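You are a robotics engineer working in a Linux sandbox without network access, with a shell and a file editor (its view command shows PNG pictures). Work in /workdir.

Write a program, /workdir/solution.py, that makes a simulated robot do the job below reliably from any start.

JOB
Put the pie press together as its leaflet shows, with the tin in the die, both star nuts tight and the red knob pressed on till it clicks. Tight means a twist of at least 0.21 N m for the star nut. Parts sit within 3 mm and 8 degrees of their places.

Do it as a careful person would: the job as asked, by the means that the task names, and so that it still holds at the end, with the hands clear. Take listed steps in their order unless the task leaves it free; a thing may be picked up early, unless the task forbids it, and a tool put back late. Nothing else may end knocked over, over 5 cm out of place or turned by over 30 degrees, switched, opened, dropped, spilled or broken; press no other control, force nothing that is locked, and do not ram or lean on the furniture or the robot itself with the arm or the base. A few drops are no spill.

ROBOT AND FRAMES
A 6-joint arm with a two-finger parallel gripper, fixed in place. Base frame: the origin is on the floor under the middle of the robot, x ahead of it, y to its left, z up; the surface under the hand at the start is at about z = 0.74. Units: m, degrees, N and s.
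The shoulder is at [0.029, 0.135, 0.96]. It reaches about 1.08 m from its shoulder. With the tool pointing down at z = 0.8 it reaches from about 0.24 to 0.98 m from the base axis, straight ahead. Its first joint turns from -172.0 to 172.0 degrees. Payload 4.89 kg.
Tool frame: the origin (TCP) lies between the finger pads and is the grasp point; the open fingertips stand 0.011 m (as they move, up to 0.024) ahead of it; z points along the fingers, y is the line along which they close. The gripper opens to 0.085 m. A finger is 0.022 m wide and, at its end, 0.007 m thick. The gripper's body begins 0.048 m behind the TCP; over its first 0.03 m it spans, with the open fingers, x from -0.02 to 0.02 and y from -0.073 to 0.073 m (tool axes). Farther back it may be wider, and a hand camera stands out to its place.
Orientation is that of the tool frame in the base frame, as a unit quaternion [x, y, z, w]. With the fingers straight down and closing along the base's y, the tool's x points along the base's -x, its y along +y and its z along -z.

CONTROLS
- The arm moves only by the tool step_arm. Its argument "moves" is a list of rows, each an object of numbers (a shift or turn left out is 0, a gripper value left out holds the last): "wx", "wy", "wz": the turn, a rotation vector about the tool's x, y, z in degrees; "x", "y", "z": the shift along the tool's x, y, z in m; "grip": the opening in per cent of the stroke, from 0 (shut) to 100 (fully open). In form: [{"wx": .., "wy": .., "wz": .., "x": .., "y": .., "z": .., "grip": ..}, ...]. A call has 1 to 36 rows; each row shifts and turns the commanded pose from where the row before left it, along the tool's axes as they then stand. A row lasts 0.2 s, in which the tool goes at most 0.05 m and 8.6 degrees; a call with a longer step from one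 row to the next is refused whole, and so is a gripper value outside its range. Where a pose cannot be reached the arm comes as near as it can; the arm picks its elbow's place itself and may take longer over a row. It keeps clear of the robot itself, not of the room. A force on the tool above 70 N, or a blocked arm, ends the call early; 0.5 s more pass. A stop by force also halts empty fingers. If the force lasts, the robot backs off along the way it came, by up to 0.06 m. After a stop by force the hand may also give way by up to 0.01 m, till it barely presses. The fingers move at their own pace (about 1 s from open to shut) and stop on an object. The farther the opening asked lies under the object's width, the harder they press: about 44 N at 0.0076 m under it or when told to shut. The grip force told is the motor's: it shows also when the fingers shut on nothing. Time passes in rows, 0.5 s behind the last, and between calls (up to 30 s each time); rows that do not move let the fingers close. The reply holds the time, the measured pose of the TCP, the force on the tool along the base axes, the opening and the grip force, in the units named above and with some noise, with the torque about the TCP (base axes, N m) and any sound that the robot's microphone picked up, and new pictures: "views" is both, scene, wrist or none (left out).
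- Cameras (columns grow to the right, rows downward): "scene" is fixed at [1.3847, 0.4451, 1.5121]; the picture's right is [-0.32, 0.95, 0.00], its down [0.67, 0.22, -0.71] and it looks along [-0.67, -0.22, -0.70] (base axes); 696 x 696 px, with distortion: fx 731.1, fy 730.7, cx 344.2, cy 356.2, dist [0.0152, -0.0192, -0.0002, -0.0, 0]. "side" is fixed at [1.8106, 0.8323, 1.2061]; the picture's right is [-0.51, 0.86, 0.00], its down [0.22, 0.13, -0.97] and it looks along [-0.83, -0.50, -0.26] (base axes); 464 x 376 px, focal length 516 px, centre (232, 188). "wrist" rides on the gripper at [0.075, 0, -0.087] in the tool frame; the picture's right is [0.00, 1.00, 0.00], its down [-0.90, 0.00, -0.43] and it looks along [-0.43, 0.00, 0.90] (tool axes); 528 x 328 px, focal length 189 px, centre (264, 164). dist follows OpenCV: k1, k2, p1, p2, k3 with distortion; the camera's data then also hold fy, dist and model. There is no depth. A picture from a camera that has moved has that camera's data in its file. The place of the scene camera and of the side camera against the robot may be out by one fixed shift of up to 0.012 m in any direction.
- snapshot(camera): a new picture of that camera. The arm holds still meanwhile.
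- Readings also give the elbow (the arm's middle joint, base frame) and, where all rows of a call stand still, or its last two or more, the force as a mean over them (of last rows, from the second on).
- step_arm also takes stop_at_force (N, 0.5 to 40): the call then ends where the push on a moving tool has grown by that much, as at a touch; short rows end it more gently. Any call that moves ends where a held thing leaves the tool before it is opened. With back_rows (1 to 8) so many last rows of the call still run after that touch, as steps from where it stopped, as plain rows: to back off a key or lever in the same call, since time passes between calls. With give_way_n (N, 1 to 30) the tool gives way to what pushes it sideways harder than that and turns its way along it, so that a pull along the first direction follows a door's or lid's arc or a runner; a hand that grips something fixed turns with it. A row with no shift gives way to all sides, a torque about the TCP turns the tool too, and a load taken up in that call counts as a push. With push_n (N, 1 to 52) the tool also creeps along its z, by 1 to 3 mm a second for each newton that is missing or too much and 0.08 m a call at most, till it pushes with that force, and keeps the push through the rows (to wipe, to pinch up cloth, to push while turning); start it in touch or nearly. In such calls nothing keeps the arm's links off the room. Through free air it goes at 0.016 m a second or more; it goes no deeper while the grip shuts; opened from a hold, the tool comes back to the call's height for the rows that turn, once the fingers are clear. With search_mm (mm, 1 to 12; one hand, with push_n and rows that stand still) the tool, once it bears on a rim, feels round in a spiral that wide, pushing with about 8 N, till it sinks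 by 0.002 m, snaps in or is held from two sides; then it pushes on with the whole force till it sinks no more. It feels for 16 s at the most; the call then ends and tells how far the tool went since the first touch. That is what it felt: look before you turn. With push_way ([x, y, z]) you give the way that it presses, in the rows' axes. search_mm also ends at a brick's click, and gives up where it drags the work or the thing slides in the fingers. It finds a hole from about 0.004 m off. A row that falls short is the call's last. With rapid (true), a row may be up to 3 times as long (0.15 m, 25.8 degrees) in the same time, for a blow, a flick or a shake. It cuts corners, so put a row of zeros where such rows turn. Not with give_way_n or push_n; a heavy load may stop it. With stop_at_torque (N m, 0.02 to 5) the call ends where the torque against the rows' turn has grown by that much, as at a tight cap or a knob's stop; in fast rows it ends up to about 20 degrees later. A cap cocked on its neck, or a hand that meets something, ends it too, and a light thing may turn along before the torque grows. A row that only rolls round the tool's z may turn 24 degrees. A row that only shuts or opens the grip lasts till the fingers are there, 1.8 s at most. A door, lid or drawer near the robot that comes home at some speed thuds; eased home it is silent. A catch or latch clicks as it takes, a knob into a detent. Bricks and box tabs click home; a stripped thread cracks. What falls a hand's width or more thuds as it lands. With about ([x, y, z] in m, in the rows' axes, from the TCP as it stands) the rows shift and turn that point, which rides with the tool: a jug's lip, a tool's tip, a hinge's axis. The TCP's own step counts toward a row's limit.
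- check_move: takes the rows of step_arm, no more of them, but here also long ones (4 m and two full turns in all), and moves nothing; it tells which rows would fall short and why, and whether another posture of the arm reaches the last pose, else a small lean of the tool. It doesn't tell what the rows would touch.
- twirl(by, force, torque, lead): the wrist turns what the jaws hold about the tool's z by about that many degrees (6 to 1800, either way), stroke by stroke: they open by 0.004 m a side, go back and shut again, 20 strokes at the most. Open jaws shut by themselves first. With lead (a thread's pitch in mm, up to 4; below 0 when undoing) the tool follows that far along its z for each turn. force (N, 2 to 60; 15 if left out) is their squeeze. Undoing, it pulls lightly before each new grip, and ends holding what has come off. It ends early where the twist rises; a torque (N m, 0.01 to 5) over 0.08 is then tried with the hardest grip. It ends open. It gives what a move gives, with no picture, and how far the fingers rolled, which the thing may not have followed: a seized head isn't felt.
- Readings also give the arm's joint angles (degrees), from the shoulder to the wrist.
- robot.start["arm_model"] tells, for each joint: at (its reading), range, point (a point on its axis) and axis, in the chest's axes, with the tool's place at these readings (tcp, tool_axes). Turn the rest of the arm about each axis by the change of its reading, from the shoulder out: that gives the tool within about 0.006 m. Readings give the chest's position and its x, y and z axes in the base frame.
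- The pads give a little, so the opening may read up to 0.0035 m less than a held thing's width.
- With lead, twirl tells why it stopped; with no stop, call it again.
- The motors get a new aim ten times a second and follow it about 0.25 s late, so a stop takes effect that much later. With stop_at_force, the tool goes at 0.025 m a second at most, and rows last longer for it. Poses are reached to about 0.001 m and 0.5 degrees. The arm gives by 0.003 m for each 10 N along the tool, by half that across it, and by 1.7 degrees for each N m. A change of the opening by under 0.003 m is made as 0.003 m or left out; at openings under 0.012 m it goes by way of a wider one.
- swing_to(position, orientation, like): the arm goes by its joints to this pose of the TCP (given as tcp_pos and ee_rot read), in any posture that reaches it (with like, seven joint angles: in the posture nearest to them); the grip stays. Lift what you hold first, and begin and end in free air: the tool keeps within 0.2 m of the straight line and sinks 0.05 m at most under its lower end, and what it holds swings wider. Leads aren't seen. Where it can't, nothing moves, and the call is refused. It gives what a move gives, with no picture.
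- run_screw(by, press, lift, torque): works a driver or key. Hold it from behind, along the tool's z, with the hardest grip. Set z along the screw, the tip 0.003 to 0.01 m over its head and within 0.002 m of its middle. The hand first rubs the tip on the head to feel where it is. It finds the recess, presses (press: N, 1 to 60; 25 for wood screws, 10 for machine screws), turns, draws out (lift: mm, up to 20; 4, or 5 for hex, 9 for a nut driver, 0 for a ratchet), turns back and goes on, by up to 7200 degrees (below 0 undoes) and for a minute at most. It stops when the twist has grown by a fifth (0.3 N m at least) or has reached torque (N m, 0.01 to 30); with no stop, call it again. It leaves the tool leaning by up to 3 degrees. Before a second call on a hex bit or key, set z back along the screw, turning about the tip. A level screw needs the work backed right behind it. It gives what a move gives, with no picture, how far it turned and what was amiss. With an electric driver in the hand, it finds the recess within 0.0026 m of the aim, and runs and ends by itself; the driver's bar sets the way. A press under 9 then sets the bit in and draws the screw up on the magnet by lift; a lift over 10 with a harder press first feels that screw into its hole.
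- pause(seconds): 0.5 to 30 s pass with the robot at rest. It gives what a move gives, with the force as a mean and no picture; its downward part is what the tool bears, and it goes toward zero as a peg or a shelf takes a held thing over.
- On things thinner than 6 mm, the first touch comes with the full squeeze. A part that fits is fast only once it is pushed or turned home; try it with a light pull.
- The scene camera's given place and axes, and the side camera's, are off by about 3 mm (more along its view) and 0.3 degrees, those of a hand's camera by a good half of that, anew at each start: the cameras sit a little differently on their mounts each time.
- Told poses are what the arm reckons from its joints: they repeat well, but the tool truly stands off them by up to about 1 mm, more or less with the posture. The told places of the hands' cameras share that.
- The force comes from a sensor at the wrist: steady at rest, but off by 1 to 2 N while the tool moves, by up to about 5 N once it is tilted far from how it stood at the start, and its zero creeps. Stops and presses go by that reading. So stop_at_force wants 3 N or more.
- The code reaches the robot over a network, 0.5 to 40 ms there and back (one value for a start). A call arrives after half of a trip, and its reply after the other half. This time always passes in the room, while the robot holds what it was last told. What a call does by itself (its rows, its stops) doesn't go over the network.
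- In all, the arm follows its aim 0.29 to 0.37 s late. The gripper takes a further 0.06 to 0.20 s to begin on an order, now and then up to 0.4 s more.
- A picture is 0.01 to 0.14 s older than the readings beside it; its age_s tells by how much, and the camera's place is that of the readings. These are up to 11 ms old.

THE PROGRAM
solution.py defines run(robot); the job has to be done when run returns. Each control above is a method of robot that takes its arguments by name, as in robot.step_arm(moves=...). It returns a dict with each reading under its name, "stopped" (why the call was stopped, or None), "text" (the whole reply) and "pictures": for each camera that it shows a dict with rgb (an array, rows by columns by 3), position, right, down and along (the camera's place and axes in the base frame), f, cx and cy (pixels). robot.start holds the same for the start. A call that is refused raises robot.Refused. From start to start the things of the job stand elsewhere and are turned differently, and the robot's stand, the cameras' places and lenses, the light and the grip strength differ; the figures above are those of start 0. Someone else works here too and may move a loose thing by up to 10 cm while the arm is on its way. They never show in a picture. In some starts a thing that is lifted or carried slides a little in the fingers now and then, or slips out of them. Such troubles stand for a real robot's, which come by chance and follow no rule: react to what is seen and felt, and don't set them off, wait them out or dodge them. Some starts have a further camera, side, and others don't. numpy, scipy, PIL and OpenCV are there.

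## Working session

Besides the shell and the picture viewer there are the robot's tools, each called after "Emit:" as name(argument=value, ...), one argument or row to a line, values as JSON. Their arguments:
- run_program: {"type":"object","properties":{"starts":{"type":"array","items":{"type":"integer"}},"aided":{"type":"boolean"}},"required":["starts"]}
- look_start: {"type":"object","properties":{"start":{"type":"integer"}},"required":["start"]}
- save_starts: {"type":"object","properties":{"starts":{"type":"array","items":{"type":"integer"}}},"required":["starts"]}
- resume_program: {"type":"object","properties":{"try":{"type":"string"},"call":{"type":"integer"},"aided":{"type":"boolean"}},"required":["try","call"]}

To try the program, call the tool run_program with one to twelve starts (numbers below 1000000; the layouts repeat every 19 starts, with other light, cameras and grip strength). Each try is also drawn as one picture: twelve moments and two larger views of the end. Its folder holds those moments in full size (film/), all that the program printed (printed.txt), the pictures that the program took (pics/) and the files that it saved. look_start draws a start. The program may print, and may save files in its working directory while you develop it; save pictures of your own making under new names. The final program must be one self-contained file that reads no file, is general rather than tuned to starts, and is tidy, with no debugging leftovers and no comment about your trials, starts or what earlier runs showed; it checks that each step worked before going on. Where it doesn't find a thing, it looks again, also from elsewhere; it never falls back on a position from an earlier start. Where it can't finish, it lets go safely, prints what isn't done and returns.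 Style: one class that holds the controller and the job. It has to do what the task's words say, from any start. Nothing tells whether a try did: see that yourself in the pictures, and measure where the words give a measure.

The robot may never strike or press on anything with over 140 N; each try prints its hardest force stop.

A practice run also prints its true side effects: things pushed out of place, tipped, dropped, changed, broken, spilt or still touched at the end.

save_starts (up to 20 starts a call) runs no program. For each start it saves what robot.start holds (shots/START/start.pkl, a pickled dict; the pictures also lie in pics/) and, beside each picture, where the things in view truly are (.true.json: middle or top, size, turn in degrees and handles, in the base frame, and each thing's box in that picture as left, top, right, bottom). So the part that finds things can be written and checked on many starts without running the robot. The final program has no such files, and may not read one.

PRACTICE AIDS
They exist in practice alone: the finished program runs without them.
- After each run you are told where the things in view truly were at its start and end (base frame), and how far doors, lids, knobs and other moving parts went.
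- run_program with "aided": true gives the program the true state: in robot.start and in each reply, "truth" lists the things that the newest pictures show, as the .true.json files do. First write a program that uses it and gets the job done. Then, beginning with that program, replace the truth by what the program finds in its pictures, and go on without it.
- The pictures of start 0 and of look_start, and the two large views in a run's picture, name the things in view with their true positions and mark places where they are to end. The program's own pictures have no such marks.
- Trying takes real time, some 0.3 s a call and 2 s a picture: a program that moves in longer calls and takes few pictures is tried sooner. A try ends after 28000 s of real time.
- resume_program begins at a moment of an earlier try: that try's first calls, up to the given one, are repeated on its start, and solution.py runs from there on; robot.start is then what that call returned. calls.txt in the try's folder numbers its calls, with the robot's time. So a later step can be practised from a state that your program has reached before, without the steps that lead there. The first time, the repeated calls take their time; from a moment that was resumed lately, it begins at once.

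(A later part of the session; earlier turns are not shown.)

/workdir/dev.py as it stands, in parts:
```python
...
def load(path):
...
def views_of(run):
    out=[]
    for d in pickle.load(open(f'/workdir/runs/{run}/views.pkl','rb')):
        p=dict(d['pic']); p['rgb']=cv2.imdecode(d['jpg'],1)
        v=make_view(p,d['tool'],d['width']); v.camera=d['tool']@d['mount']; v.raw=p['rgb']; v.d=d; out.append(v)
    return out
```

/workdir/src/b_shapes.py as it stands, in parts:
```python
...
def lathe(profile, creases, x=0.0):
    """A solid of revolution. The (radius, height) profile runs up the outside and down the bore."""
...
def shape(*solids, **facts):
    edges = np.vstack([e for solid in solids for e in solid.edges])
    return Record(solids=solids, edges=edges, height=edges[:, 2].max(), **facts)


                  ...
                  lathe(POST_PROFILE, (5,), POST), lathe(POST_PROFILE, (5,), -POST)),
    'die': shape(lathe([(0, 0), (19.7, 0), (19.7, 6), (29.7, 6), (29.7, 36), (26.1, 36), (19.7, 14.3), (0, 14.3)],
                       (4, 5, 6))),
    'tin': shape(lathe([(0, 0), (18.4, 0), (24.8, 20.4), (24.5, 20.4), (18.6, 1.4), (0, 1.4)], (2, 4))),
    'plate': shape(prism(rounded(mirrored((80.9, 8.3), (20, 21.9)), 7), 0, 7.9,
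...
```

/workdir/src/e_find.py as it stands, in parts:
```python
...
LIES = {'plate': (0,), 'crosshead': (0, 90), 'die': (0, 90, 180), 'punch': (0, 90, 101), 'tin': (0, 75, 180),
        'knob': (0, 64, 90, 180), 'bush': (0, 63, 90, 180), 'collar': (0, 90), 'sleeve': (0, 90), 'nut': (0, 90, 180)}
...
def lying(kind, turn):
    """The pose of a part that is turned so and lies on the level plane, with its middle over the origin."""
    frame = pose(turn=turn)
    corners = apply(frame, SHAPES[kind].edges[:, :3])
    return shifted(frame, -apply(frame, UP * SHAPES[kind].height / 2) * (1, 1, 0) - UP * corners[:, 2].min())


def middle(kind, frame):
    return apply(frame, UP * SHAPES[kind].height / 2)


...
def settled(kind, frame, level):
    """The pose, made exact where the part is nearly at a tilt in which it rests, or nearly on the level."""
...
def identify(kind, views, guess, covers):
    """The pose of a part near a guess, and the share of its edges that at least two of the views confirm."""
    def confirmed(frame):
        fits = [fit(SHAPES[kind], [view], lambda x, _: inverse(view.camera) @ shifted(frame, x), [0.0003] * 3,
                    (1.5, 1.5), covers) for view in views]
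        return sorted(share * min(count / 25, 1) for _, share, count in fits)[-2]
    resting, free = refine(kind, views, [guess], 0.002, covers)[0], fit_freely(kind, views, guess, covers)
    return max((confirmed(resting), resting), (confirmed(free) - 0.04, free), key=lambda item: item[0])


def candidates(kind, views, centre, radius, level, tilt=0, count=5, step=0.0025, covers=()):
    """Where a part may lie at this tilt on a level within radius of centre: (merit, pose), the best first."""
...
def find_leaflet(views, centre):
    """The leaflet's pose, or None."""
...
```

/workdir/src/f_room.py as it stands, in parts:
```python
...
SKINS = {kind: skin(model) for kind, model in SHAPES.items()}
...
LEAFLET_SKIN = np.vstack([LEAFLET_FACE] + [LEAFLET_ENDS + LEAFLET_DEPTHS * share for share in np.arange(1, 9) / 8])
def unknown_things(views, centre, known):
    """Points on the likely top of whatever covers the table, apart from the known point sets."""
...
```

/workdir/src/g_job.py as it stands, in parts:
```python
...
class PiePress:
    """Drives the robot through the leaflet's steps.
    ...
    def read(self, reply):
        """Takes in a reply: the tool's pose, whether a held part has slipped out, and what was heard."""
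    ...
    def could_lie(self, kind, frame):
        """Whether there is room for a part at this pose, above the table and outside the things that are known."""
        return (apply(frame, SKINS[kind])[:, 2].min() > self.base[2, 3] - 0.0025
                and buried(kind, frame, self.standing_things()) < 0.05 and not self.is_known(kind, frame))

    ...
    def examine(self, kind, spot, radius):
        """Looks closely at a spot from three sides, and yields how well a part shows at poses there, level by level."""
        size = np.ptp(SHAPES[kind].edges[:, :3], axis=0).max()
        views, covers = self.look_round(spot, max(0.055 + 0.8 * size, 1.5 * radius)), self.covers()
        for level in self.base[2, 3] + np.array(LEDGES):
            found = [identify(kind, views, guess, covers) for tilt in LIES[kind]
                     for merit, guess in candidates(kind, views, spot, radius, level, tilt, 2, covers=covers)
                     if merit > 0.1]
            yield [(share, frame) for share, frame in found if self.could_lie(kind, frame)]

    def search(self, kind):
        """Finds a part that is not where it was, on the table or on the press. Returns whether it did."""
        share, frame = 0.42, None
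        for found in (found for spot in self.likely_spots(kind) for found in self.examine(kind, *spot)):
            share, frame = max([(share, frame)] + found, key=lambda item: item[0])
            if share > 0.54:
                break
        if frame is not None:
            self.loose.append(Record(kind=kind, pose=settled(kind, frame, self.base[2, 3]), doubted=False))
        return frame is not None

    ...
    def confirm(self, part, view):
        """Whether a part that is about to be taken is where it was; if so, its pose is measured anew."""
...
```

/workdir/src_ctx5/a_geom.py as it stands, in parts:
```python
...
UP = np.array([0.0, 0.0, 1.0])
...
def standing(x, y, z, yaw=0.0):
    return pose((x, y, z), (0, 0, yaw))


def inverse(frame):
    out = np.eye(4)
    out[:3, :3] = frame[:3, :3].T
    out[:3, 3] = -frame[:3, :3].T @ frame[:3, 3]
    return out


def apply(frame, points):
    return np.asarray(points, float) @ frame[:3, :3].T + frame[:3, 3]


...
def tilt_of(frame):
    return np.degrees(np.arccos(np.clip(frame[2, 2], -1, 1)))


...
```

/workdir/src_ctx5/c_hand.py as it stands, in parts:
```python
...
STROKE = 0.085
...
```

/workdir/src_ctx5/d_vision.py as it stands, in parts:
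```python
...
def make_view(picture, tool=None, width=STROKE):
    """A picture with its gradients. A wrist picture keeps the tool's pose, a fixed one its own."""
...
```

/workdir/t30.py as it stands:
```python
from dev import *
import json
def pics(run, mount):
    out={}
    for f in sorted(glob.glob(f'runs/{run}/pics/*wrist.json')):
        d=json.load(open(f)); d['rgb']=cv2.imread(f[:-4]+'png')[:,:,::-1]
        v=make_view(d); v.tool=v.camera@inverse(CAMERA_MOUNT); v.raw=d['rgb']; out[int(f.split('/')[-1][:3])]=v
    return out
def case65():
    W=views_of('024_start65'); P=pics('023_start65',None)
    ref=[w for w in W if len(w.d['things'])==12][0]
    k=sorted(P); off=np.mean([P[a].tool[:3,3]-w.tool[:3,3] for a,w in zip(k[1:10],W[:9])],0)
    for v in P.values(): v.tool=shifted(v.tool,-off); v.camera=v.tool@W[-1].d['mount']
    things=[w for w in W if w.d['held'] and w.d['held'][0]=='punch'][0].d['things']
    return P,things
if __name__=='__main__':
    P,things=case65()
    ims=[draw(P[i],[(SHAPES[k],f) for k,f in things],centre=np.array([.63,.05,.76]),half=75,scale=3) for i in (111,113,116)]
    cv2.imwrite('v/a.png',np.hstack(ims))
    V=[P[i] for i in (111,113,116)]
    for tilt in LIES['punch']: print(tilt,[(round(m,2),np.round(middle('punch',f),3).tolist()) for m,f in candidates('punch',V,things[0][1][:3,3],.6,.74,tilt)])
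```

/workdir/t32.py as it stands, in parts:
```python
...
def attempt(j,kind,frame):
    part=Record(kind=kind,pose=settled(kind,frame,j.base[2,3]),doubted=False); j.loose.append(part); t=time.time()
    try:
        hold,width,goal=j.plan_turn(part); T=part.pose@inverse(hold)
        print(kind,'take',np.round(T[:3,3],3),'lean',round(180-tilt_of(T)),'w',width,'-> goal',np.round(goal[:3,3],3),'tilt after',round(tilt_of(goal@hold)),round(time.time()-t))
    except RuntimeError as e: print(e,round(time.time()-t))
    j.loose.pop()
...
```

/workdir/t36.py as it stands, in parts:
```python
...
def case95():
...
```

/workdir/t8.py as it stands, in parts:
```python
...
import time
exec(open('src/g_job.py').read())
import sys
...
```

```bash
cd /workdir && cat tracer.py | head -60; grep -n "TRUTH\|RESULT\|INJECT" runs/025_start71/log.txt | cut -c1-170 | head -40; sed -n 100,112p runs/025_start71/log.txt | cut -c1-170; cat t14.py | head -30
```

```text
# ---- development tracer
import pickle, time, traceback
_LOG = open('log.txt', 'w'); _DEPTH = [0]; _VIEWS = []; _TRUTH = {}
_NAMES={'pie press base':'base','bottom die':'die','party pie tin':'tin','crimping plate':'plate','top punch':'punch','crosshead':'crosshead','guide bush':'bush','stop collar':'collar','spacer sleeve':'sleeve','star nut':'nut','palm knob':'knob'}
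def _s(v):
    if isinstance(v, np.ndarray):
        if v.shape == (4, 4):
            if v[2, 2] < -0.3: return '<%.1f %.1f %.1f h%.1f l%.1f>' % (*(v[:3, 3] * 1000), heading(v), 180 - tilt_of(v))
            return '<%.1f %.1f %.1f y%.1f t%.1f>' % (*(v[:3, 3] * 1000), yaw_of(v), tilt_of(v))
        return str([float('%.4g' % x) for x in np.round(v.ravel(), 5)]) if v.size < 12 else '[..]'
    if isinstance(v, (float, np.floating)): return '%.4g' % v
    if isinstance(v, Record): return getattr(v, 'kind', 'V%d' % v.n if hasattr(v, 'n') else 'rec')
    if isinstance(v, (list, tuple)): return '(' + ' '.join(map(_s, v)) + ')' if len(v) < 7 else '(%d)' % len(v)
    if isinstance(v, dict): return '{}'
    return str(v)[:40]
def _w(t): _LOG.write(' ' * _DEPTH[0] + t + '\n'); _LOG.flush()
class _Robot:
    def __init__(s, r): s.r = r; s.start = r.start; s.Refused = r.Refused; s.n = 0; s.truth = r.start.get('truth')
    def __getattr__(s, name):
        def call(**k):
            o = getattr(s.r, name)(**k); s.n += 1
            if o.get('truth'): s.truth = o['truth']
            if 'tcp_pos' in o and not k.get('views'):
                T = pose(o['tcp_pos'], Rotation.from_quat(o['ee_rot']).as_rotvec(degrees=True))
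                std = ('clock', 'tcp_pos', 'ee_rot', 'ft_force', 'moment', 'grip_', 'joint angles', 'elbow', 'chest', 'mean force', 'truth', 'joints allow', 'stops so far', 'hardest press')
                extra = ' | '.join(l for l in o['text'].split('\n') if l and not l.startswith(std))
                extra = extra.replace('the force on the tool changed by as much as was asked', 'FORCE').replace("; the commanded pose now lies on the row's line", '')
                _w('#%d t%.0f %s%s %s F%s M%s w%.1f g%.0f %s' % (s.n, o['clock'], name[:2], ','.join(('%d' % len(b) if a == 'moves' else a[-5:] + '=' + _s(b)) for a, b in k.items() if a != 'seconds'), _s(T), '(%.1f %.1f %.1f)' % tuple(o.get('mean force', o['ft_force'])), '(%.2f %.2f %.2f)' % tuple(o['moment']), o['grip_width'] * 1000, o['grip_force'], extra[:400]))
            return o
        return call
def _trace(name, f):
    def g(self, *a, **k):
        loud = name not in _QUIET
        if loud: _w('%s %s' % (name, ' '.join(map(_s, a))))
        _DEPTH[0] += loud
        try: r = f(self, *a, **k)
        except Exception:
            if name == 'assemble': _w(traceback.format_exc())
            raise
        finally: _DEPTH[0] -= loud
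        if name == 'look':
            r.n = len(_VIEWS); p = self.reading['pictures']['wrist']
            _VIEWS.append(dict(jpg=cv2.imencode('.png', p['rgb'])[1], pic={a: b for a, b in p.items() if a != 'rgb'}, tool=r.tool, mount=self.mount, width=self.width, base=self.base, call=self.robot.n, truth=self.reading.get('truth'),
                               held=self.held and (self.held.kind, self.held.hold.copy()), things=self.standing_things()))
            near = [(_NAMES[t['name']], t['centre'], t.get('foot_top_z', [0])[0], t.get('yaw'), t.get('tilt')) for t in self.reading.get('truth') or [] if t['name'] in _NAMES and self.held and _NAMES[t['name']] == self.held.kind and np.hypot(*(np.array(t['centre'][:2]) - r.tool[:2, 3])) < .04]
            _w('V%d #%d %s %s' % (r.n, self.robot.n, _s(r.tool), (_s(r.tool @ self.held.hold) + str(near)) if self.held else ''))
        elif loud and r is not None and name not in ('travel', 'examine', 'find_press'): _w('= %s' % _s(r))
        return r
    return g
_QUIET = {'overstep', 'is_open', 'could_lie', 'descent', 'clamp', 'clamp_nut', 'is_known', 'likely_spots', 'free_spots', 'plan_setting_down', 'look_round', 'feel_in', 'ease_down', 'assemble', 'shows_in_place', 'measure_press', 'take_nut', 'holds', 'still_held', 'roll', 'let_go', 'push', 'follow_slide', 'confirm', 'in_hand', 'refit_base', 'look_over', '__init__', 'read', 'follow', 'glide', 'lower', 'missing', 'move', 'rise', 'grip', 'feel', 'look', 'standing_things', 'obstacles', 'cost', 'plan_release', 'covers', 'press_covers', 'run'}
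for _n, _f in list(vars(PiePress).items()):
    if callable(_f) and not isinstance(_f, staticmethod): setattr(PiePress, _n, _trace(_n, _f))
def _show(name):
    f = globals()[name]
    def g(*a, **k):
        inner = _SH[0]; _SH[0] = True
        try: r = f(*a, **k)
        finally: _SH[0] = inner
64:INJECT DROP punch
203:TRUTH punch [([0.586, -0.013, 0.761], 90)] found None
204:RESULT punch lost after 0
429:INJECT DROP tin
458:TRUTH tin [([0.878, -0.01, 0.751], 180)] found ('[0.8775, -0.01016, 0.7499]', 180)
501:TRUTH tin [([0.878, -0.01, 0.751], 180)] found ('[0.8776, -0.01018, 0.7499]', 180)
544:TRUTH tin [([0.878, -0.01, 0.751], 180)] found ('[0.8775, -0.0099, 0.7499]', 180)
587:TRUTH tin [([0.878, -0.01, 0.751], 180)] found ('[0.8775, -0.00999, 0.7499]', 180)
630:TRUTH tin [([0.878, -0.01, 0.751], 180)] found ('[0.8775, -0.00998, 0.7499]', 180)
674:TRUTH tin [([0.878, -0.01, 0.751], 180)] found ('[0.8774, -0.01028, 0.7499]', 180)
690:RESULT tin loop after 5
710:INJECT DROP plate
779:TRUTH plate [([0.776, 0.267, 0.756], 0)] found ('[0.7765, 0.2664, 0.7552]', 0)
782:RESULT plate ok after 0
785:RESULT knob CRASH Traceback (most recent call last):
 travel <684.0 126.3 920.0 h119.3 l10.0> 0.085
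  #40 t99 st18 <684.7 126.0 920.3 h119.3 l10.1> F(-0.7 -0.2 0.2) M(0.01 -0.12 -0.02) w85.2 g0 
 V17 #41 <684.6 125.9 920.3 h119.3 l10.2> 
 travel <806.3 -91.8 1000.0 h-17.3 l0.0> 0.085
  #42 t120 st24 <805.6 -91.8 999.7 h-17.2 l0.3> F(-0.4 0.2 -0.7) M(-0.04 -0.05 -0.01) w85.2 g0 
 V18 #43 <805.6 -91.7 999.8 h-17.3 l0.2> 
 candidates punch -> ((0.34 <969.2 -12.4 739.7 y-0.0 t0.0>) (0.2494 <854.5 65.5 739.7 y0.0 t0.0>) (0.2409 <693.7 275.9 739.7 y0.0 t0.0>))
 candidates punch -> ((0.31 <838.8 66.8 761.3 y7.1 t90.0>) (0.2661 <1046.1 -33.7 761.3 y-6.9 t90.0>) (0.2449 <878.0 57.1 761.3 y139.3 t90.0>))
 candidates punch -> ((0.31 <838.8 66.8 761.3 y7.1 t90.0>) (0.2449 <878.0 57.1 761.3 y139.3 t90.0>) (0.2091 <862.6 87.3 761.3 y-87.0 t90.0>))
 candidates punch -> ((0.5496 <577.7 47.4 761.3 y-82.3 t90.0>) (0.1741 <588.4 42.0 761.3 y-130.3 t90.0>) (0.1624 <426.5 -124.4 761.3 y22.4 t90.0>))
 candidates punch -> ((0.3614 <838.8 66.8 767.8 y-172.9 t101.0>) (0.303 <864.1 87.1 767.8 y88.4 t101.0>) (0.2848 <878.7 71.5 767.8 y7.8 t101.0>))
 candidates punch -> ((0.3614 <838.8 66.8 767.8 y-172.9 t101.0>) (0.303 <864.1 87.1 767.8 y88.4 t101.0>) (0.2848 <878.7 71.5 767.8 y7.8 t101.0>))
 travel <934.0 123.1 940.0 h-0.7 l20.0> 0.085
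from dev import *
import sys,time
def samples(runs):
    for run in runs:
        V=views_of(run)
        for n,d in enumerate(pickle.load(open(f'runs/{run}/drops.pkl','rb'))):
            if d['t'] and len(d['views'])>=4: yield run[9:]+'.%d'%n,d,[V[i] for i in d['views']]
if __name__=='__main__':
  for name,d,W in samples(['014_start'+a for a in sys.argv[1:]]):
    k,t=d['kind'],d['t']; c=np.array(t['centre']); t0=time.time()
    close=W[-3:]; lev=d['base'][2,3]; cov=[(SHAPES[a],f) for a,f in close[0].d['things'] if np.linalg.norm(f[:2,3]-c[:2])<.15]
    R=[]
    for tilt in LIES[k]:
        f=candidates(k,close,c,.03,lev,tilt,1,covers=cov)
        if f: R.append((f[0][0],tilt,f[0][1]))
    R.sort(key=lambda r:-r[0]); s=''
    if R:
        P,sh,_=fit_freely(k,close,R[0][2],cov)
        s='e%.1f free %.2f t%.0f e%.1f'%(np.linalg.norm(middle(k,R[0][2])-c)*1000,sh,tilt_of(P),np.linalg.norm(middle(k,P)-c)*1000)
    print(name,k,'T%d z%d'%(t['tilt'],(t['foot_top_z'][0]-.74)*1000),'OK' if R and abs(R[0][1]-t['tilt'])<6 else 'XX',' '.join('%d:%.2f'%(r[1],r[0]) for r in R),s,'%.0fs'%(time.time()-t0),flush=True)
```

```bash
cd /workdir && cp -r src src_v026 && cat > t38.py <<'EOF'
"""evaluation set of close triples with a known lie -> /tmp/lies.pkl"""
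from t36 import *
import re
S=[]
for st in range(70,78):
    run=f'025_start{st}'; V=views_of(run); last=[]; seen=set()
    for line in open(f'runs/{run}/log.txt'):
        m=re.match(r' *V(\d+) ',line)
        if m: last.append(int(m.group(1)))
        m=re.match(r' *TRUTH (\w+) \[\((\[.*?\]), (\d+)\)\]',line)
        if m:
            kind,c,tilt=m.group(1),np.array(eval(m.group(2))),int(m.group(3))
            for i in last[::-1]:
                if i<2 or i-2 not in last: continue
                W=V[i-2:i+1]
                if all(np.linalg.norm(w.tool[:2,3]-c[:2])<.03 and w.width>.08 for w in W) and np.ptp([w.tool[2,3] for w in W])<.05:
                    key=(kind,tuple(np.round(c,2)),tilt)
                    if key not in seen: seen.add(key); S.append((f'{st}.{i}',kind,c,tilt,W,W[0].d['things']))
                    break
            last=[]
P,things,off,s=case95()
for ids in ((43,46,49),(98,100,102)): S.append((f'95.{ids[0]}','die',np.array([.907,.235,.758]),180,[P[i] for i in ids],things))
for _,_,_,_,W,_ in S:
    for w in W: w.d=None; w.raw=None
out=[(a,b,c,d,[vars(w) for w in W],t) for a,b,c,d,W,t in S]
pickle.dump(out,open('/tmp/lies.pkl','wb')); print(len(S))
import collections; print(sorted(collections.Counter((s[1],s[3]) for s in S).items()))
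EOF
cat > t39.py <<'EOF'
import os,sys; os.environ['OMP_NUM_THREADS']='1'; os.environ['OPENBLAS_NUM_THREADS']='1'
import glob,pickle,multiprocessing as mp
exec(''.join(open(f).read() for f in sorted(glob.glob(f'/workdir/{sys.argv[1]}/[a-g]_*.py'))))
cv2.setNumThreads(1)
S=pickle.load(open('/tmp/lies.pkl','rb'))
def one(n):
    name,kind,c,tilt,W,things=S[n]; W=[Record(**w) for w in W]
    j=PiePress.__new__(PiePress); j.base=things[0][1]; j.fitted=[]; j.loose=[Record(kind=k,pose=f) for k,f in things[1:]]; j.tool=W[-1].tool
    j.look_round=lambda *a:W
    res=[]
    for found in j.examine(kind,c,.04):
        res+=found
        if max([0]+[s for s,_ in res])>.54: break
    ok=lambda f: abs(tilt_of(f)-tilt)<10 or kind in('collar','plate','crosshead','sleeve') and abs(180-tilt_of(f)-tilt)<10
    good=[(s,np.linalg.norm(middle(kind,settled(kind,f,j.base[2,3]))-c)*1000) for s,f in res if ok(f) and np.linalg.norm(middle(kind,f)-c)<.012]
    bad=[s for s,f in res if not(ok(f) and np.linalg.norm(middle(kind,f)-c)<.012)]
    return name,kind,tilt,max(good,default=(0,0)),max(bad,default=0)
if __name__=='__main__':
    with mp.Pool(os.cpu_count()) as p: R=p.map(one,range(len(S)),1)
    pickle.dump(R,open(f'/tmp/res_{sys.argv[1]}.pkl','wb'))
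    import itertools
    for key,g in itertools.groupby(sorted(R,key=lambda r:r[1:3]),key=lambda r:r[1:3]):
        print(*key,' '.join('%.0f/%.0f%s'%(r[3][0]*100,r[4]*100,'!'+r[0] if r[3][0]<max(.45,r[4]+.05) else '') for r in g))
EOF
nproc; python3 t38.py && time python3 t39.py src_v026
```

```text
2bash: 10616 Killed                     python3 t38.py
```

```bash
cd /workdir && python3 - <<'EOF'
s=open('t38.py').read()
s=s.replace("V=views_of(run); last=[]","V=pickle.load(open(f'runs/{run}/views.pkl','rb')); last=[]")
s=s.replace("np.linalg.norm(w.tool[:2,3]-c[:2])<.03 and w.width>.08 for w in W) and np.ptp([w.tool[2,3] for w in W])<.05","np.linalg.norm(w['tool'][:2,3]-c[:2])<.03 and w['width']>.08 for w in W) and np.ptp([w['tool'][2,3] for w in W])<.05")
s=s.replace("S.append((f'{st}.{i}',kind,c,tilt,W,W[0].d['things']))","S.append((f'{st}.{i}',kind,c,tilt,[dict(pic=w['pic'],jpg=w['jpg'],tool=w['tool'],mount=w['mount'],width=w['width']) for w in W],W[0]['things']))")
s=s[:s.index("for ids in ((43")]+'''for ids in ((43,46,49),(98,100,102)):
    W=[]
    for i in ids:
        d=json.load(open(f'runs/027_start95/pics/{i:03d}_wrist.json')); v=P[i]
        W.append(dict(pic=d,jpg=cv2.imencode('.png',v.raw)[1],tool=v.tool,mount=inverse(v.tool)@v.camera,width=STROKE))
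    S.append((f'95.{ids[0]}','die',np.array([.907,.235,.758]),180,W,things))
pickle.dump(S,open('/tmp/lies.pkl','wb')); print(len(S))
import collections; print(sorted(collections.Counter((s[1],s[3]) for s in S).items()))
'''
open('t38.py','w').write(s)
s=open('t39.py').read()
s=s.replace("W=[Record(**w) for w in W]","W=[view_of(w) for w in W]").replace("def one(n):","""def view_of(d):
    p=dict(d['pic']); p['rgb']=cv2.imdecode(d['jpg'],1); v=make_view(p,d['tool'],d['width']); v.camera=d['tool']@d['mount']; v.raw=p['rgb']; return v
def one(n):""")
open('t39.py','w').write(s)
EOF
python3 t38.py && time timeout 560 python3 t39.py src_v026
```

```text
80
[(('bush', 0), 5), (('bush', 63), 2), (('bush', 90), 2), (('bush', 180), 2), (('collar', 0), 5), (('collar', 90), 2), (('crosshead', 0), 1), (('crosshead', 90), 1), (('die', 0), 6), (('die', 7), 1), (('die', 90), 1), (('die', 168), 1), (('die', 176), 1), (('die', 180), 3), (('knob', 0), 10), (('knob', 62), 2), (('knob', 65), 3), (('knob', 90), 4), (('knob', 154), 1), (('knob', 180), 2), (('plate', 0), 2), (('plate', 19), 1), (('plate', 167), 1), (('punch', 0), 6), (('punch', 88), 1), (('punch', 90), 9), (('tin', 0), 3), (('tin', 73), 1), (('tin', 180), 1)]
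bush 0 80/32 81/34 75/39 85/34 83/33
bush 63 68/37 71/34
bush 90 67/34 67/33
bush 180 72/40 80/43
collar 0 81/27 80/0 80/27 81/31 71/30
collar 90 70/0 70/33
crosshead 0 76/44
crosshead 90 78/0
die 0 77/53 82/54 84/48 79/54 82/50 78/52
die 7 76/39
die 90 61/19
die 168 65/29
die 176 58/23
die 180 0/41!77.50 0/32!95.43 25/32!95.98
knob 0 82/37 82/42 82/39 84/35 74/38 76/37 82/42 79/42 81/40 83/40
knob 62 76/43 75/36
knob 65 72/35 76/37 76/40
knob 90 74/37 67/34 77/39 70/38
knob 154 0/43!72.64
knob 180 75/47 75/47
plate 0 77/0 75/0
plate 19 63/0
plate 167 69/0
punch 0 76/23 75/22 71/21 68/22 74/24 79/27
punch 88 52/28
punch 90 52/25 57/22 58/22 62/22 59/20 59/14 54/0 62/15 53/35
tin 0 71/34 69/33 75/25
tin 73 67/32
tin 180 72/25
real	1m45.568s
user	3m24.157s
sys	0m0.726s
```

```bash
cd /workdir && python3 - <<'EOF'
import re
s=open('src/b_shapes.py').read()
old=s[s.index("    'die': shape("):s.index("    'tin': shape(")]
new="""    'die': shape(lathe([(0, 0), (19.7, 0.6), (19.7, 7.6), (29.5, 7.6), (29.7, 36), (26.1, 36), (19.7, 14.3), (0, 14.3)],
                       (1, 3, 4, 5, 6))),
"""
open('src/b_shapes.py','w').write(s.replace(old,new))
s=open('src/e_find.py').read()
s=s.replace('''"""The pose of a part near a guess, and the share of its edges that at least two of the views confirm."""''','''"""A part's pose near a guess, at rest and free, each with the share of its edges that two views confirm."""''')
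s=s.replace("return max((confirmed(resting), resting), (confirmed(free) - 0.04, free), key=lambda item: item[0])","return [(confirmed(resting), resting), (confirmed(free) - 0.04, free)]")
open('src/e_find.py','w').write(s)
s=open('src/g_job.py').read()
old=s[s.index("            found = [identify(kind"):s.index("    def search(self")]
new="""            guesses = [guess for tilt in LIES[kind] for merit, guess in candidates(
                kind, views, spot, radius, level, tilt, 2, covers=covers) if merit > 0.1]
            yield [(share, frame) for guess in guesses for share, frame in identify(kind, views, guess, covers)
                   if self.could_lie(kind, frame)]

"""
open('src/g_job.py','w').write(s.replace(old,new))
EOF
awk 'length>120{print FILENAME": "FNR}' src/*.py; time timeout 560 python3 t39.py src; cat src/f_room.py
```

```text
bush 0 80/32 81/34 75/39 85/34 83/33
bush 63 68/37 71/34
bush 90 67/34 67/33
bush 180 72/40 80/43
collar 0 81/27 80/0 80/27 81/31 71/30
collar 90 70/24 70/33
crosshead 0 76/44
crosshead 90 78/0
die 0 79/48 83/36 85/39 81/49 83/52 79/50
die 7 77/43
die 90 62/22
die 168 68/41
die 176 62/29
die 180 68/28 67/23 67/27
knob 0 82/37 82/42 82/39 84/35 74/38 76/37 82/42 79/42 81/40 83/40
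knob 62 76/43 75/42
knob 65 72/35 76/37 76/40
knob 90 74/37 67/42 77/39 70/38
knob 154 0/43!72.64
knob 180 75/47 75/47
plate 0 77/35 75/39
plate 19 63/39
plate 167 69/44
punch 0 76/23 75/22 71/21 68/22 74/24 79/27
punch 88 52/38
punch 90 52/38 57/34 58/34 62/33 59/36 59/30 54/37 62/32 53/35
tin 0 71/34 69/33 75/37
tin 73 67/32
tin 180 72/25
# ---------------------------------------------------------------------------- reach and clearance

SHOULDER = np.array([0.06, 0.0, 0.96])
UPPER_ARM, FOREARM, SIDESTEP, WRIST, HAND = 0.425, 0.392, 0.134, 0.1, 0.242
ARM_RADIUS = 0.041
HAND_EXTRAS = np.array([[(56, -22, -125), (102, 22, -78)], [(-56, -36, -160), (102, 36, -110)],
                        [(-56, -36, -160), (40, 36, -78)]]) * MM


def down(position, yaw, lean=0.0):
    """A tool pose with the fingers down. At yaw 0 they close along y, and a lean points them ahead."""
    return standing(*position, yaw) @ pose(turn=(0, 180 - lean, 0))


def heading(tool):
    return np.degrees(np.arctan2(-tool[0, 1], tool[1, 1]))


def bearing(point):
    """The angle of the arm's first joint with its wrist over this point."""
    x, y = point[:2] - SHOULDER[:2]
    return np.degrees(np.arctan2(y, x) - np.arcsin(min(SIDESTEP / np.hypot(x, y), 1)))


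def posture(tool):
    """The arm with its tool at this pose: its spare reach, its wrist's roll and the axes of its links."""
    wrist = tool[:3, 3] - HAND * tool[:3, 2]
    angle = bearing(wrist)
    left = pose(turn=(0, 0, angle))[:3, 1]
    back = unit(np.cross(left, tool[:3, 2]))
    bend = wrist + WRIST * back
    line = bend - SIDESTEP * left - SHOULDER
    length = np.linalg.norm(line)
    along = (length ** 2 + UPPER_ARM ** 2 - FOREARM ** 2) / (2 * length)
    elbow = SHOULDER + unit(line) * along + np.cross(unit(line), left) * np.sqrt(max(UPPER_ARM ** 2 - along ** 2, 0))
    links = [(tool[:3, 3] - 0.15 * tool[:3, 2], wrist), (wrist, bend), (bend, SHOULDER + line - 0.013 * left),
             (SHOULDER + line, elbow)]
    return Record(spare=UPPER_ARM + FOREARM - length, cramped=np.linalg.norm((wrist - SHOULDER)[:2]) < 0.27,
                  bearing=angle, roll=np.degrees(np.arctan2(back @ tool[:3, 1], back @ tool[:3, 0])), links=links)


def within_reach(tool):
    """The pose, drawn in toward the robot as far as is needed to reach it."""
    inward = unit((SHOULDER - tool[:3, 3]) * (1, 1, 0))
    for _ in range(60):
        if posture(tool).spare > 0.008:
            break
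        tool = shifted(tool, 0.005 * inward)
    return tool


def between(start, goal, step, turn=8.0):
    """Poses from start to goal, at most step and turn apart, that keep the wrist's roll within its range."""
    a, b = posture(start), posture(goal)
    swing = wrap(b.bearing - a.bearing) + b.roll - a.roll
    rest = turn_of(inverse(start) @ pose(turn=(0, 0, -swing)) @ goal)
    shift = goal[:3, 3] - start[:3, 3]
    count = int(max(np.linalg.norm(shift) / step, (abs(swing) + np.linalg.norm(rest)) / turn)) + 1
    poses = []
    for share in np.arange(1, count + 1) / count:
        poses.append(pose(turn=(0, 0, swing * share)) @ start @ pose(turn=rest * share))
        poses[-1][:3, 3] = start[:3, 3] + shift * share
    return poses


def bulk(width, load):
    """The whole hand with what it holds, as boxes in the tool frame."""
    return np.concatenate([hand_boxes(width), HAND_EXTRAS] + ([] if load is None else [[load]]))


def lowest(tool, width, load=None):
    return tool[2, 3] + (bulk(width, load) * tool[2, :3]).min(axis=1).sum(axis=1).min()


def clearance(tool, width, points, load=None):
    """How far the hand, the arm and what is held (a box in the tool frame) stay from the points."""
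    boxes = bulk(width, load)
    local = apply(inverse(tool), points)
    local = local[np.all((local > boxes.min(axis=(0, 1)) - 0.03) & (local < boxes.max(axis=(0, 1)) + 0.03), axis=1)]
    outside = np.maximum(np.maximum(boxes[:, None, 0] - local, local - boxes[:, None, 1]), 0)
    gap = np.sqrt((outside ** 2).sum(axis=-1).min(initial=0.03 ** 2))
    high = points[points[:, 2] > tool[2, 3] + 0.04]
    for a, b in posture(tool).links if len(high) else ():
        share = np.clip((high - a) @ (b - a) / ((b - a) @ (b - a)), 0, 1)
        gap = min(gap, np.linalg.norm(high - a - share[:, None] * (b - a), axis=1).min() - ARM_RADIUS)
    return gap


def skin(model):
    """Points spread over a shape's outside."""
    points = [model.edges[::2, :3]]
    for x, (r0, z0), (r1, z1) in (wall for solid in model.solids for wall in solid.walls):
        for share in np.arange(6, z1 - z0, 6) / (z1 - z0):
            points.append((circle(1)[::2] * (r0 + share * (r1 - r0)) + (x, 0, z0 + share * (z1 - z0))) * MM)
    return np.vstack(points)


def core(model):
    """Points spread through a shape's material."""
    ticks = [np.arange(values.min(), values.max(), 0.002) for values in model.edges[:, :3].T]
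    points = np.stack(np.meshgrid(*ticks), axis=-1).reshape(-1, 3)
    return points[contains(model, points)]


SKINS = {kind: skin(model) for kind, model in SHAPES.items()}
CORES = {kind: core(model) for kind, model in SHAPES.items()}
LEAFLET_FACE = on_leaflet(np.linspace(-210, 210, 36), np.linspace(4, 301, 26))
LEAFLET_ENDS = on_leaflet((-210, 210), np.linspace(4, 301, 26))
LEAFLET_DEPTHS = np.outer(0.17 - 0.22 * LEAFLET_ENDS[:, 2] - LEAFLET_ENDS[:, 1], (0, 1, 0))
LEAFLET_SKIN = np.vstack([LEAFLET_FACE] + [LEAFLET_ENDS + LEAFLET_DEPTHS * share for share in np.arange(1, 9) / 8])


def unknown_things(views, centre, known):
    """Points on the likely top of whatever covers the table, apart from the known point sets."""
    step = 0.01
    grid = level_grid(centre, 0.55, step, TABLE)
    looks = [colour_at([view], 'wood', grid) for view in views]
    clear = (np.max([share * (weight > 1e-3) for share, weight in looks], axis=0) > 0.6).astype(np.uint8)
    for points in known:
        hull = cv2.convexHull(np.round((points[:, :2] - grid[0, 0, :2]) / step).astype(np.int32))
        cv2.polylines(cv2.fillConvexPoly(clear, hull, 1), [hull], True, 1, 4)
    inland = ndimage.distance_transform_edt(1 - clear) * step
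    return (grid + UP * np.minimum(2 * inland, 0.26)[..., None])[(inland > 0.015) & (inland < 0.16)]


def buried(kind, frame, things):
    """The share of a part's material that would lie inside other things, given as (kind, pose)."""
    inside = [contains(SHAPES[other], apply(inverse(where) @ frame, CORES[kind])) for other, where in things]
    return np.any(inside, axis=0).sum() / max(len(CORES[kind]), 1)


def overlap(a, b):
    """Whether two point sets cover the same ground."""
    return cv2.intersectConvexConvex(*(cv2.convexHull(p[:, :2].astype(np.float32) / MM) for p in (a, b)))[0] > 40


# ---------------------------------------------------------------------------- setting parts upright

# In mm: each part's greatest width, and the heights between which it has it.
GIRTHS = {'die': (59.6, 6, 36), 'tin': (48, 12, 20.4), 'plate': (58, 0, 8), 'punch': (43.2, 20, 36),
          'sleeve': (23.3, 0, 42.7), 'crosshead': (32, 0, 15.6), 'bush': (29.3, 12, 22), 'nut': (31.5, 5, 16),
          'collar': (25.3, 0, 12), 'knob': (39.5, 17, 28)}
LEANS = range(-50, 41, 5)   # beyond these, the camera or the wrist comes too near the table
CANT = 35                   # a flat part on its edge falls over when it is let go at this slant
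PLAY = 0.012                # how much wider than a part the fingers open


def pinches(kind, frame):
    """Where a part can be pinched as it lies: the line of closing, its width there, and points for the pads."""
    axis, height = frame[:3, 2], SHAPES[kind].height
    width, low, high = np.array(GIRTHS[kind]) * MM
    if is_long(kind):
        lines = [frame[:3, 1]] if abs(frame[2, 1]) < 0.6 else []
    else:
        lines = [unit(np.cross(axis, UP))] if abs(axis[2]) < 0.97 else circle(1)[:10] @ frame[:3, :3].T
    ways = [(line, width, apply(frame, np.linspace(UP * low, UP * high, 20))) for line in lines]
    if abs(axis[2]) < 0.6 and height < 0.05:
        ways.append((axis, height, middle(kind, frame) + np.linspace(-UP, UP, 20) * width / 2))
    return ways


def releases(kind, hold, tilt, lean):
    """The ways to let go of a part that was taken at this tilt with this lean: (cost, the hand's attitude)."""
    if is_long(kind) and abs(hold[1, 2]) > 0.7:
        return [(0, down((0, 0, 0), 0) @ pose(turn=(CANT, 0, 0)))] if lean == 0 else []
    ways = []
    for last in LEANS:
        attitude = down((0, 0, 0), 0, last)
        left = tilt_of(attitude @ hold)
        left = min(left, 180 - left) if kind in ('plate', 'crosshead', 'sleeve', 'collar') else left
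        strain = (lean ** 2 + last ** 2) / 900
        if left < 16:
            ways.append((strain + 0.2 * left, attitude))
        elif tilt > 120 and abs(left - 90) < 11:
            ways.append((strain + 0.2 * abs(left - 90) + 10, attitude))
        elif last == lean:
            ways.append((strain + 35, attitude))
    return ways


def turning_holds(kind, frame):
    """Ways to turn a part toward upright, or at least to move it: (cost, hold, width, its lie afterwards)."""
    floor = apply(frame, SHAPES[kind].edges[:, :3])[:, 2].min()
    asides, depths = (np.ravel(values) * MM for values in np.meshgrid(np.arange(-10, 11, 2), np.arange(-8, 15)))
    for line, width, band in pinches(kind, frame):
        shifts = np.column_stack([asides, 0 * asides, depths - fingertip(width)])
        for closing, lean in ((sign * line, lean) for sign in (1, -1) for lean in LEANS):
            tool, downward = pose(band.mean(axis=0)), unit(closing * closing[2] - UP)
            tool[:3, :3] = np.column_stack([np.cross(closing, downward), closing, downward])
            tool = tool @ pose(turn=(0, -lean, 0))
            hold, local = inverse(tool) @ frame, apply(inverse(tool), band) - shifts[:, None]
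            on_pads = (np.abs(local[..., 0]) < 0.0105) & (local[..., 2] < fingertip(width) - 0.0015)
            contact = np.minimum(on_pads.mean(axis=1) * np.linalg.norm(band[-1] - band[0]), 0.016)
            for cost, attitude in releases(kind, hold, tilt_of(frame), lean):
                lie = lying(kind, turn_of(attitude @ hold))
                room = np.min([lowest(end, width + play) + shifts @ end[2, :3] for play in (0, PLAY)
                               for end in (shifted(tool, -UP * floor), lie @ inverse(hold))], axis=0)
                merit = np.where(room > 0.0015, contact - 0.1 * np.abs(asides) + 0.05 * np.minimum(room, 0.004), 0)
                best = merit.argmax()
                if merit[best] > 0.002:
                    yield cost + 8 - 500 * contact[best], pose(-shifts[best]) @ hold, width, lie


real	1m38.197s
user	3m13.436s
sys	0m1.199s
```

```bash
cd /workdir && cat > t40.py <<'EOF'
from t36 import *
from t32 import attempt
P,things,off,s=case95(); k=sorted(P); V=[P[i] for i in k[1:10]]
j=PiePress.__new__(PiePress); j.base=things[0][1]; j.held=None; j.bumps=[]; j.fitted=[]
j.leaflet=find_leaflet(V[:3],j.base[:3,3]); j.loose=[Record(kind=k,pose=f,doubted=False) for k,f in things[1:]]
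first=things+[('die',standing(.892,.14,.74,0))]
j.unknown=np.vstack([unknown_things(V,j.base[:3,3],[apply(f,SKINS[k]) for k,f in first]+[apply(j.leaflet,LEAFLET_SKIN)])]+[apply(f,SKINS[k])-UP*.012 for k,f in things if k=='plate'])
j.bench=[f[:2,3] for k,f in first[1:]]+list(apply(j.base,SKINS['base'])[::50,:2])
attempt(j,'die',standing(.9078,.2357,j.base[2,3],0)@lying('die',(0,180,0)))
EOF
python3 t40.py; sed -n 458,482p runs/025_start71/log.txt | cut -c1-190; echo ...; sed -n 64,203p runs/025_start71/log.txt | grep -v "^ *#\|^ *V[0-9]\|candidates" | cut -c1-150 | head -60
```

```text
die take [0.905 0.243 0.768] lean 30 w 0.0596 -> goal [0.541 0.113 0.782] tilt after 100 2
TRUTH tin [([0.878, -0.01, 0.751], 180)] found ('[0.8775, -0.01016, 0.7499]', 180)
plan_grasp tin <0.0 0.0 33.7 y0.0 t0.0>
turn_part tin
 plan_turn tin
 = (<0.7 0.0 5.6 y-75.1 t35.0> 0.048 <524.0 140.8 771.2 h90.0 l45.0>)
 pick tin <0.7 0.0 5.6 y-75.1 t35.0> 0.048
  travel <876.7 -7.6 825.1 h-72.4 l35.0> 0.06
   #162 t558 st34 <875.7 -7.8 825.3 h-72.2 l34.9> F(-1.4 0.1 -0.5) M(-0.02 -0.17 0.08) w60.5 g0 
  V74 #163 <875.7 -7.8 825.2 h-72.8 l34.9> 
  refine tin -> (<877.8 -9.5 760.1 h-0.4 l0.0> 0.5553 122)
  #164 t560 st1 <876.7 -7.1 817.0 h-72.8 l34.9> F(-1.1 -0.2 -0.5) M(0.03 -0.15 0.09) w60.5 g0 
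  #165 t563 st13,force=5 <876.7 -7.3 764.6 h-72.8 l34.9> F(-0.8 -0.7 -0.6) M(0.06 -0.09 0.08) w60.5 g0 
  V75 #166 <876.7 -7.3 764.8 h-72.7 l34.9> 
  refine tin -> (<877.5 -9.4 760.1 h-0.4 l0.0> 0.3858 132)
  #167 t566 st6 <876.1 -7.0 824.3 h-72.8 l34.9> F(-0.8 -0.3 -1.3) M(-0.03 -0.12 0.02) w60.5 g0 
 = False
search tin
 travel <876.1 -7.0 940.0 h-9.9 l0.0> 0.085
  #168 t567 st5 <876.4 -6.2 939.9 h-72.7 l34.9> F(-1.2 0.0 -1.3) M(-0.07 -0.16 0.05) w60.5 g0 
  #169 t570 st13 <876.4 -6.6 939.5 h-9.8 l0.1> F(-0.7 0.0 -0.4) M(-0.01 -0.10 -0.02) w85.2 g0 
 V76 #170 <876.4 -6.7 939.7 h-9.9 l0.1> 
 candidates tin -> ((0.4212 <884.1 -11.0 739.7 y0.0 t0.0>) (0.3506 <1134.9 74.5 739.7 y-0.0 t0.0>) (0.3469 <980.5 -10.2 739.7 y-0.0 t0.0>))
 candidates tin -> ((0.4165 <883.8 -11.8 739.7 y-0.0 t0.0>) (0.2206 <821.7 -67.8 739.7 y-0.0 t0.0>) (0.1598 <819.8 257.6 739.7 y-0.0 t0.0>))
 candidates tin -> ((0.4237 <884.1 -10.7 739.7 y-0.0 t0.0>) (0.3844 <984.2 -8.7 739.7 y0.0 t0.0>) (0.3453 <1000.4 -111.9 739.7 y-0.0 t0.0>))
 candidates tin -> ((0.4091 <1109.5 66.0 758.4 y17.7 t75.0>) (0.4006 <881.7 -18.1 758.4 y139.5 t75.0>) (0.314 <1067.6 -30.0 758.4 y159.3 t75.0>))
...
INJECT DROP punch
search punch
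 travel <529.6 55.7 940.0 h-9.7 l0.0> 0.085
 travel <529.6 55.7 940.0 h110.3 l0.0> 0.085
 travel <529.6 55.7 940.0 h-129.7 l0.0> 0.085
 examine punch [0.684, 0.1263, 0.7397] 0.12
 travel <684.0 126.3 920.0 h-120.7 l10.0> 0.085
 travel <684.0 126.3 920.0 h-0.7 l10.0> 0.085
 travel <684.0 126.3 920.0 h119.3 l10.0> 0.085
 travel <806.3 -91.8 1000.0 h-17.3 l0.0> 0.085
 travel <934.0 123.1 940.0 h-0.7 l20.0> 0.085
 travel <811.7 341.2 940.0 h15.1 l0.0> 0.085
 travel <561.7 344.3 940.0 h21.7 l0.0> 0.085
 travel <434.0 129.4 940.0 h-0.7 l0.0> 0.085
 travel <556.3 -88.7 940.0 h-25.5 l0.0> 0.085
 examine punch [0.8613, 0.03887, 0.7613] 0.04
 travel <861.4 38.9 894.2 h-126.8 l10.0> 0.085
 travel <861.4 38.9 894.2 h-6.8 l10.0> 0.085
 travel <861.4 38.9 894.2 h113.2 l10.0> 0.085
 examine punch [0.9689, -0.01097, 0.8017] 0.04
 travel <928.9 -10.5 894.2 h-129.2 l10.0> 0.085
 travel <968.9 -11.0 894.2 h-9.2 l10.0> 0.085
 travel <938.9 -10.6 894.2 h110.8 l10.0> 0.085
 examine punch [0.9401, -0.01264, 0.7613] 0.04
 travel <930.1 -12.5 894.2 h-129.6 l10.0> 0.085
 travel <940.1 -12.6 894.2 h-9.6 l10.0> 0.085
 travel <940.1 -12.6 894.2 h110.4 l10.0> 0.085
 examine punch [0.7546, 0.1121, 0.7397] 0.06
 travel <754.6 112.1 894.2 h-121.8 l10.0> 0.085
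 travel <754.6 112.1 894.2 h-1.8 l10.0> 0.085
 travel <754.6 112.1 894.2 h118.2 l10.0> 0.085
 examine punch [0.684, 0.1263, 0.7397] 0.06
 travel <684.0 126.3 894.2 h-120.7 l10.0> 0.085
 travel <684.0 126.3 894.2 h-0.7 l10.0> 0.085
 travel <684.0 126.3 894.2 h119.3 l10.0> 0.085
 examine punch [0.6134, 0.1404, 0.7397] 0.06
 travel <613.4 140.4 894.2 h-119.3 l10.0> 0.085
 travel <613.4 140.4 894.2 h0.7 l10.0> 0.085
 travel <613.4 140.4 894.2 h120.7 l10.0> 0.085
= False
TRUTH punch [([0.586, -0.013, 0.761], 90)] found None
```

```bash
cd /workdir && python3 - <<'EOF'
import glob,re,collections
low=[];allv=collections.defaultdict(list)
for f in sorted(glob.glob('runs/019_*/log.txt')+glob.glob('runs/022_*/log.txt')+glob.glob('runs/025_*/log.txt')+glob.glob('runs/024_*/log.txt')):
    n=0
    for l in open(f):
        if re.match(r' *pick ',l): n=0
        m=re.match(r' *refine (\w+) -> \(<(.*?)> (\S+) (\d+)\)',l)
        if m:
            n+=1; s=float(m.group(3)); t=m.group(2).split()[-1]; allv[m.group(1)].append(s)
            if s<.47: low.append(f"{f[5:8]}_{f[14:16]} {m.group(1)} #{n} {t} {s:.2f} n{m.group(4)}")
print('; '.join(low))
import numpy as np
for k,v in allv.items(): print(k,len(v),np.round(np.percentile(v,[5,25,50]),2))
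EOF
grep -h "TRUTH" runs/025_start7[3-6]/log.txt | cut -c1-140 | grep -i "tin\|collar\|crosshead" | head -30
```

```text
019_41 bush #2 t0.0 0.23 n136; 019_44 tin #2 t0.0 0.42 n196; 019_44 tin #3 t0.0 0.41 n185; 019_46 sleeve #2 t0.0 0.17 n133; 022_53 sleeve #2 t0.0 0.18 n133; 022_54 tin #2 t0.0 0.42 n196; 022_54 tin #3 t0.0 0.43 n187; 022_56 bush #2 t0.0 0.23 n136; 022_57 tin #1 t0.0 0.13 n202; 025_70 tin #2 t75.0 0.44 n224; 025_70 tin #3 t75.0 0.44 n209; 025_71 knob #1 t0.0 0.21 n80; 025_71 tin #2 l0.0 0.39 n132; 025_71 tin #2 l0.0 0.37 n132; 025_71 tin #2 l0.0 0.38 n132; 025_71 tin #2 l0.0 0.35 n132; 025_71 tin #2 l0.0 0.36 n132; 025_71 tin #2 l0.0 0.37 n132; 025_74 punch #3 t90.0 0.46 n88; 025_74 knob #1 t0.0 0.25 n80; 025_75 die #2 l0.0 0.46 n128; 025_76 punch #3 t90.0 0.44 n106; 025_76 collar #1 t90.0 0.26 n69; 025_76 collar #1 t90.0 0.18 n79; 025_76 collar #3 t96.6 0.34 n21; 025_76 collar #1 t90.0 0.23 n69; 025_76 collar #1 t96.9 0.22 n83; 025_77 collar #3 t90.0 0.00 n0
die 105 [0.56 0.72 0.78]
tin 94 [0.38 0.61 0.68]
plate 75 [0.59 0.64 0.7 ]
punch 138 [0.5  0.62 0.7 ]
sleeve 139 [0.67 0.73 0.79]
crosshead 69 [0.58 0.62 0.68]
bush 115 [0.59 0.72 0.75]
nut 126 [0.63 0.68 0.73]
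collar 98 [0.33 0.65 0.7 ]
knob 137 [0.58 0.68 0.75]
TRUTH tin [([0.749, -0.065, 0.751], 0)] found ('[0.6544, -0.03677, 0.7601]', 15)
TRUTH collar [([0.528, 0.129, 0.752], 90)] found ('[0.5279, 0.129, 0.7527]', 90)
TRUTH collar [([0.476, 0.082, 0.746], 0)] found ('[0.4761, 0.08203, 0.7458]', 0)
TRUTH crosshead [([0.585, 0.175, 0.775], 90)] found ('[0.5853, 0.1749, 0.7746]', 90)
TRUTH collar [([0.517, 0.19, 0.746], 0)] found ('[0.5159, 0.1904, 0.7455]', 0)
TRUTH collar [([0.607, 0.113, 0.765], 0)] found ('[0.6074, 0.1128, 0.7642]', 0)
TRUTH tin [([0.659, 0.083, 0.77], 0)] found ('[0.6592, 0.08316, 0.7689]', 0)
TRUTH collar [([0.68, 0.193, 0.771], 90)] found ('[0.9161, 0.04632, 0.7566]', 90)
TRUTH collar [([0.68, 0.193, 0.771], 90)] found ('[0.9613, 0.2005, 0.7527]', 90)
TRUTH collar [([0.68, 0.193, 0.771], 90)] found ('[0.6803, 0.194, 0.7723]', 97)
TRUTH collar [([0.681, 0.195, 0.771], 90)] found ('[0.9158, 0.04658, 0.7564]', 90)
TRUTH collar [([0.681, 0.195, 0.771], 90)] found ('[0.9555, 0.2364, 0.7527]', 90)
TRUTH collar [([0.681, 0.195, 0.771], 90)] found ('[0.9591, 0.2022, 0.7533]', 97)
```

```bash
cd /workdir && sed -n 60,90p tracer.py; grep -n -A14 "^ *insert tin" runs/022_start54/log.txt | cut -c1-140 | head -30; grep -A4 "^ *sits " runs/022_start54/log.txt | cut -c1-140 | head -12
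```

```text
        finally: _SH[0] = inner
        if not inner and not (name == 'candidates' and (not r or r[0][0] < .3)) and not (name == 'identify' and r[0] < .35): _w('%s %s -> %s' % (name, a[0] if isinstance(a[0], str) else '', _s(r[:3] if name == 'candidates' else r)))
        return r
    globals()[name] = g
_SH = [False]
for _n in ('candidates', 'refine', 'find_leaflet', 'fit', 'identify'): _show(_n)
def run(robot):
    job = PiePress(_Robot(robot)); t = time.time()
    try: job.run(); _w('DONE fitted %d tight %s clicked %s' % (len(job.fitted), '%.2f' % job.twist, job.clicked))
    except Exception: _w(traceback.format_exc()); print(traceback.format_exc()[-600:])
    _w('END real %.0f s' % (time.time() - t))
    pickle.dump(_VIEWS, open('views.pkl', 'wb'))
 sits die
  V13 #34 <616.5 123.4 847.4 h43.2 l0.1> 
  fit  -> ([0.00048, -0.00037, 0.00012, -0.00812] 0.8321 259)
 = True
fit_part tin 0
--
 sits tin
  V18 #50 <614.9 121.9 865.6 h43.2 l0.1> 
  fit  -> ([0.00103, 0.00011, -0.00023, 0.00254] 0.62 174)
 = True
fit_part plate 0
--
```

```bash
cd /workdir && sed -i "s/not (name == 'identify' and r\[0\] < .35)/not (name == 'identify' and max(x[0] for x in r) < .35)/" tracer.py && cat > t41.py <<'EOF'
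import glob,re,collections,sys,numpy as np
D=collections.defaultdict(list); odd=[]
for f in sorted(g for r in sys.argv[1:] for g in glob.glob(f'runs/{r}_*/log.txt')):
    L=open(f).read().split('\n'); i=0
    for i,l in enumerate(L):
        m=re.match(r'( *)(sits|insert|calibrate|nip_up|run_down) ?(\w*)',l)
        if not m: continue
        ind=len(m.group(1)); groups=[]
        for l2 in L[i+1:]:
            if len(l2)-len(l2.lstrip())<=ind: break
            if re.match(r' *V\d',l2) and (not groups or groups[-1]): groups.append([])
            k=re.match(r' *fit +-> \((.*) (\S+) (\d+)\)$',l2)
            if k:
                if not groups: groups.append([])
                groups[-1].append((float(k.group(2)),k.group(1)))
        groups=[g for g in groups if g]
        if not groups: continue
        if m.group(2)=='sits':
            D['sits '+m.group(3)].append(max(groups[0])[0])
            if len(groups)>1: odd.append(f'{f[5:8]}_{f[14:16]} {m.group(3)} {max(groups[0])[0]:.2f} dz{max(groups[0])[1][:8]} -> {max(groups[1])[0]:.2f}')
        elif m.group(2)=='insert':
            g=groups[0]
            if len(g)>=2: D['slide ratio '+m.group(3)].append(g[1][0]/g[0][0])
            if len(g)>=3: D['press seen '+m.group(3)].append(g[2][0])
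        else: D[m.group(2)].append(max(groups[0])[0])
for k,v in sorted(D.items()): print(k,len(v),np.round(np.sort(v)[:3],2),round(float(np.median(v)),2))
print('; '.join(odd))
EOF
python3 t41.py 019 022 024
```

```text
calibrate 19 [0.79 0.81 0.82] 0.84
nip_up 29 [0.56 0.57 0.6 ] 0.74
press seen  223 [0.52 0.53 0.54] 0.81
run_down 12 [0.65 0.66 0.69] 0.75
sits bush 18 [0.63 0.68 0.69] 0.74
sits collar 18 [0.57 0.61 0.62] 0.67
sits crosshead 19 [0.51 0.53 0.55] 0.6
sits die 19 [0.75 0.76 0.79] 0.83
sits knob 18 [0.76 0.76 0.77] 0.83
sits nut 38 [0.23 0.26 0.66] 0.71
sits plate 19 [0.78 0.78 0.79] 0.81
sits punch 19 [0.66 0.68 0.71] 0.74
sits sleeve 38 [0.68 0.69 0.7 ] 0.77
sits tin 19 [0.52 0.54 0.58] 0.64
slide ratio  226 [0.33 0.34 0.54] 0.99
022_54 nut 0.23 dz[-0.0016 -> 0.19; 022_54 nut 0.26 dz[-0.0002 -> 0.17
```

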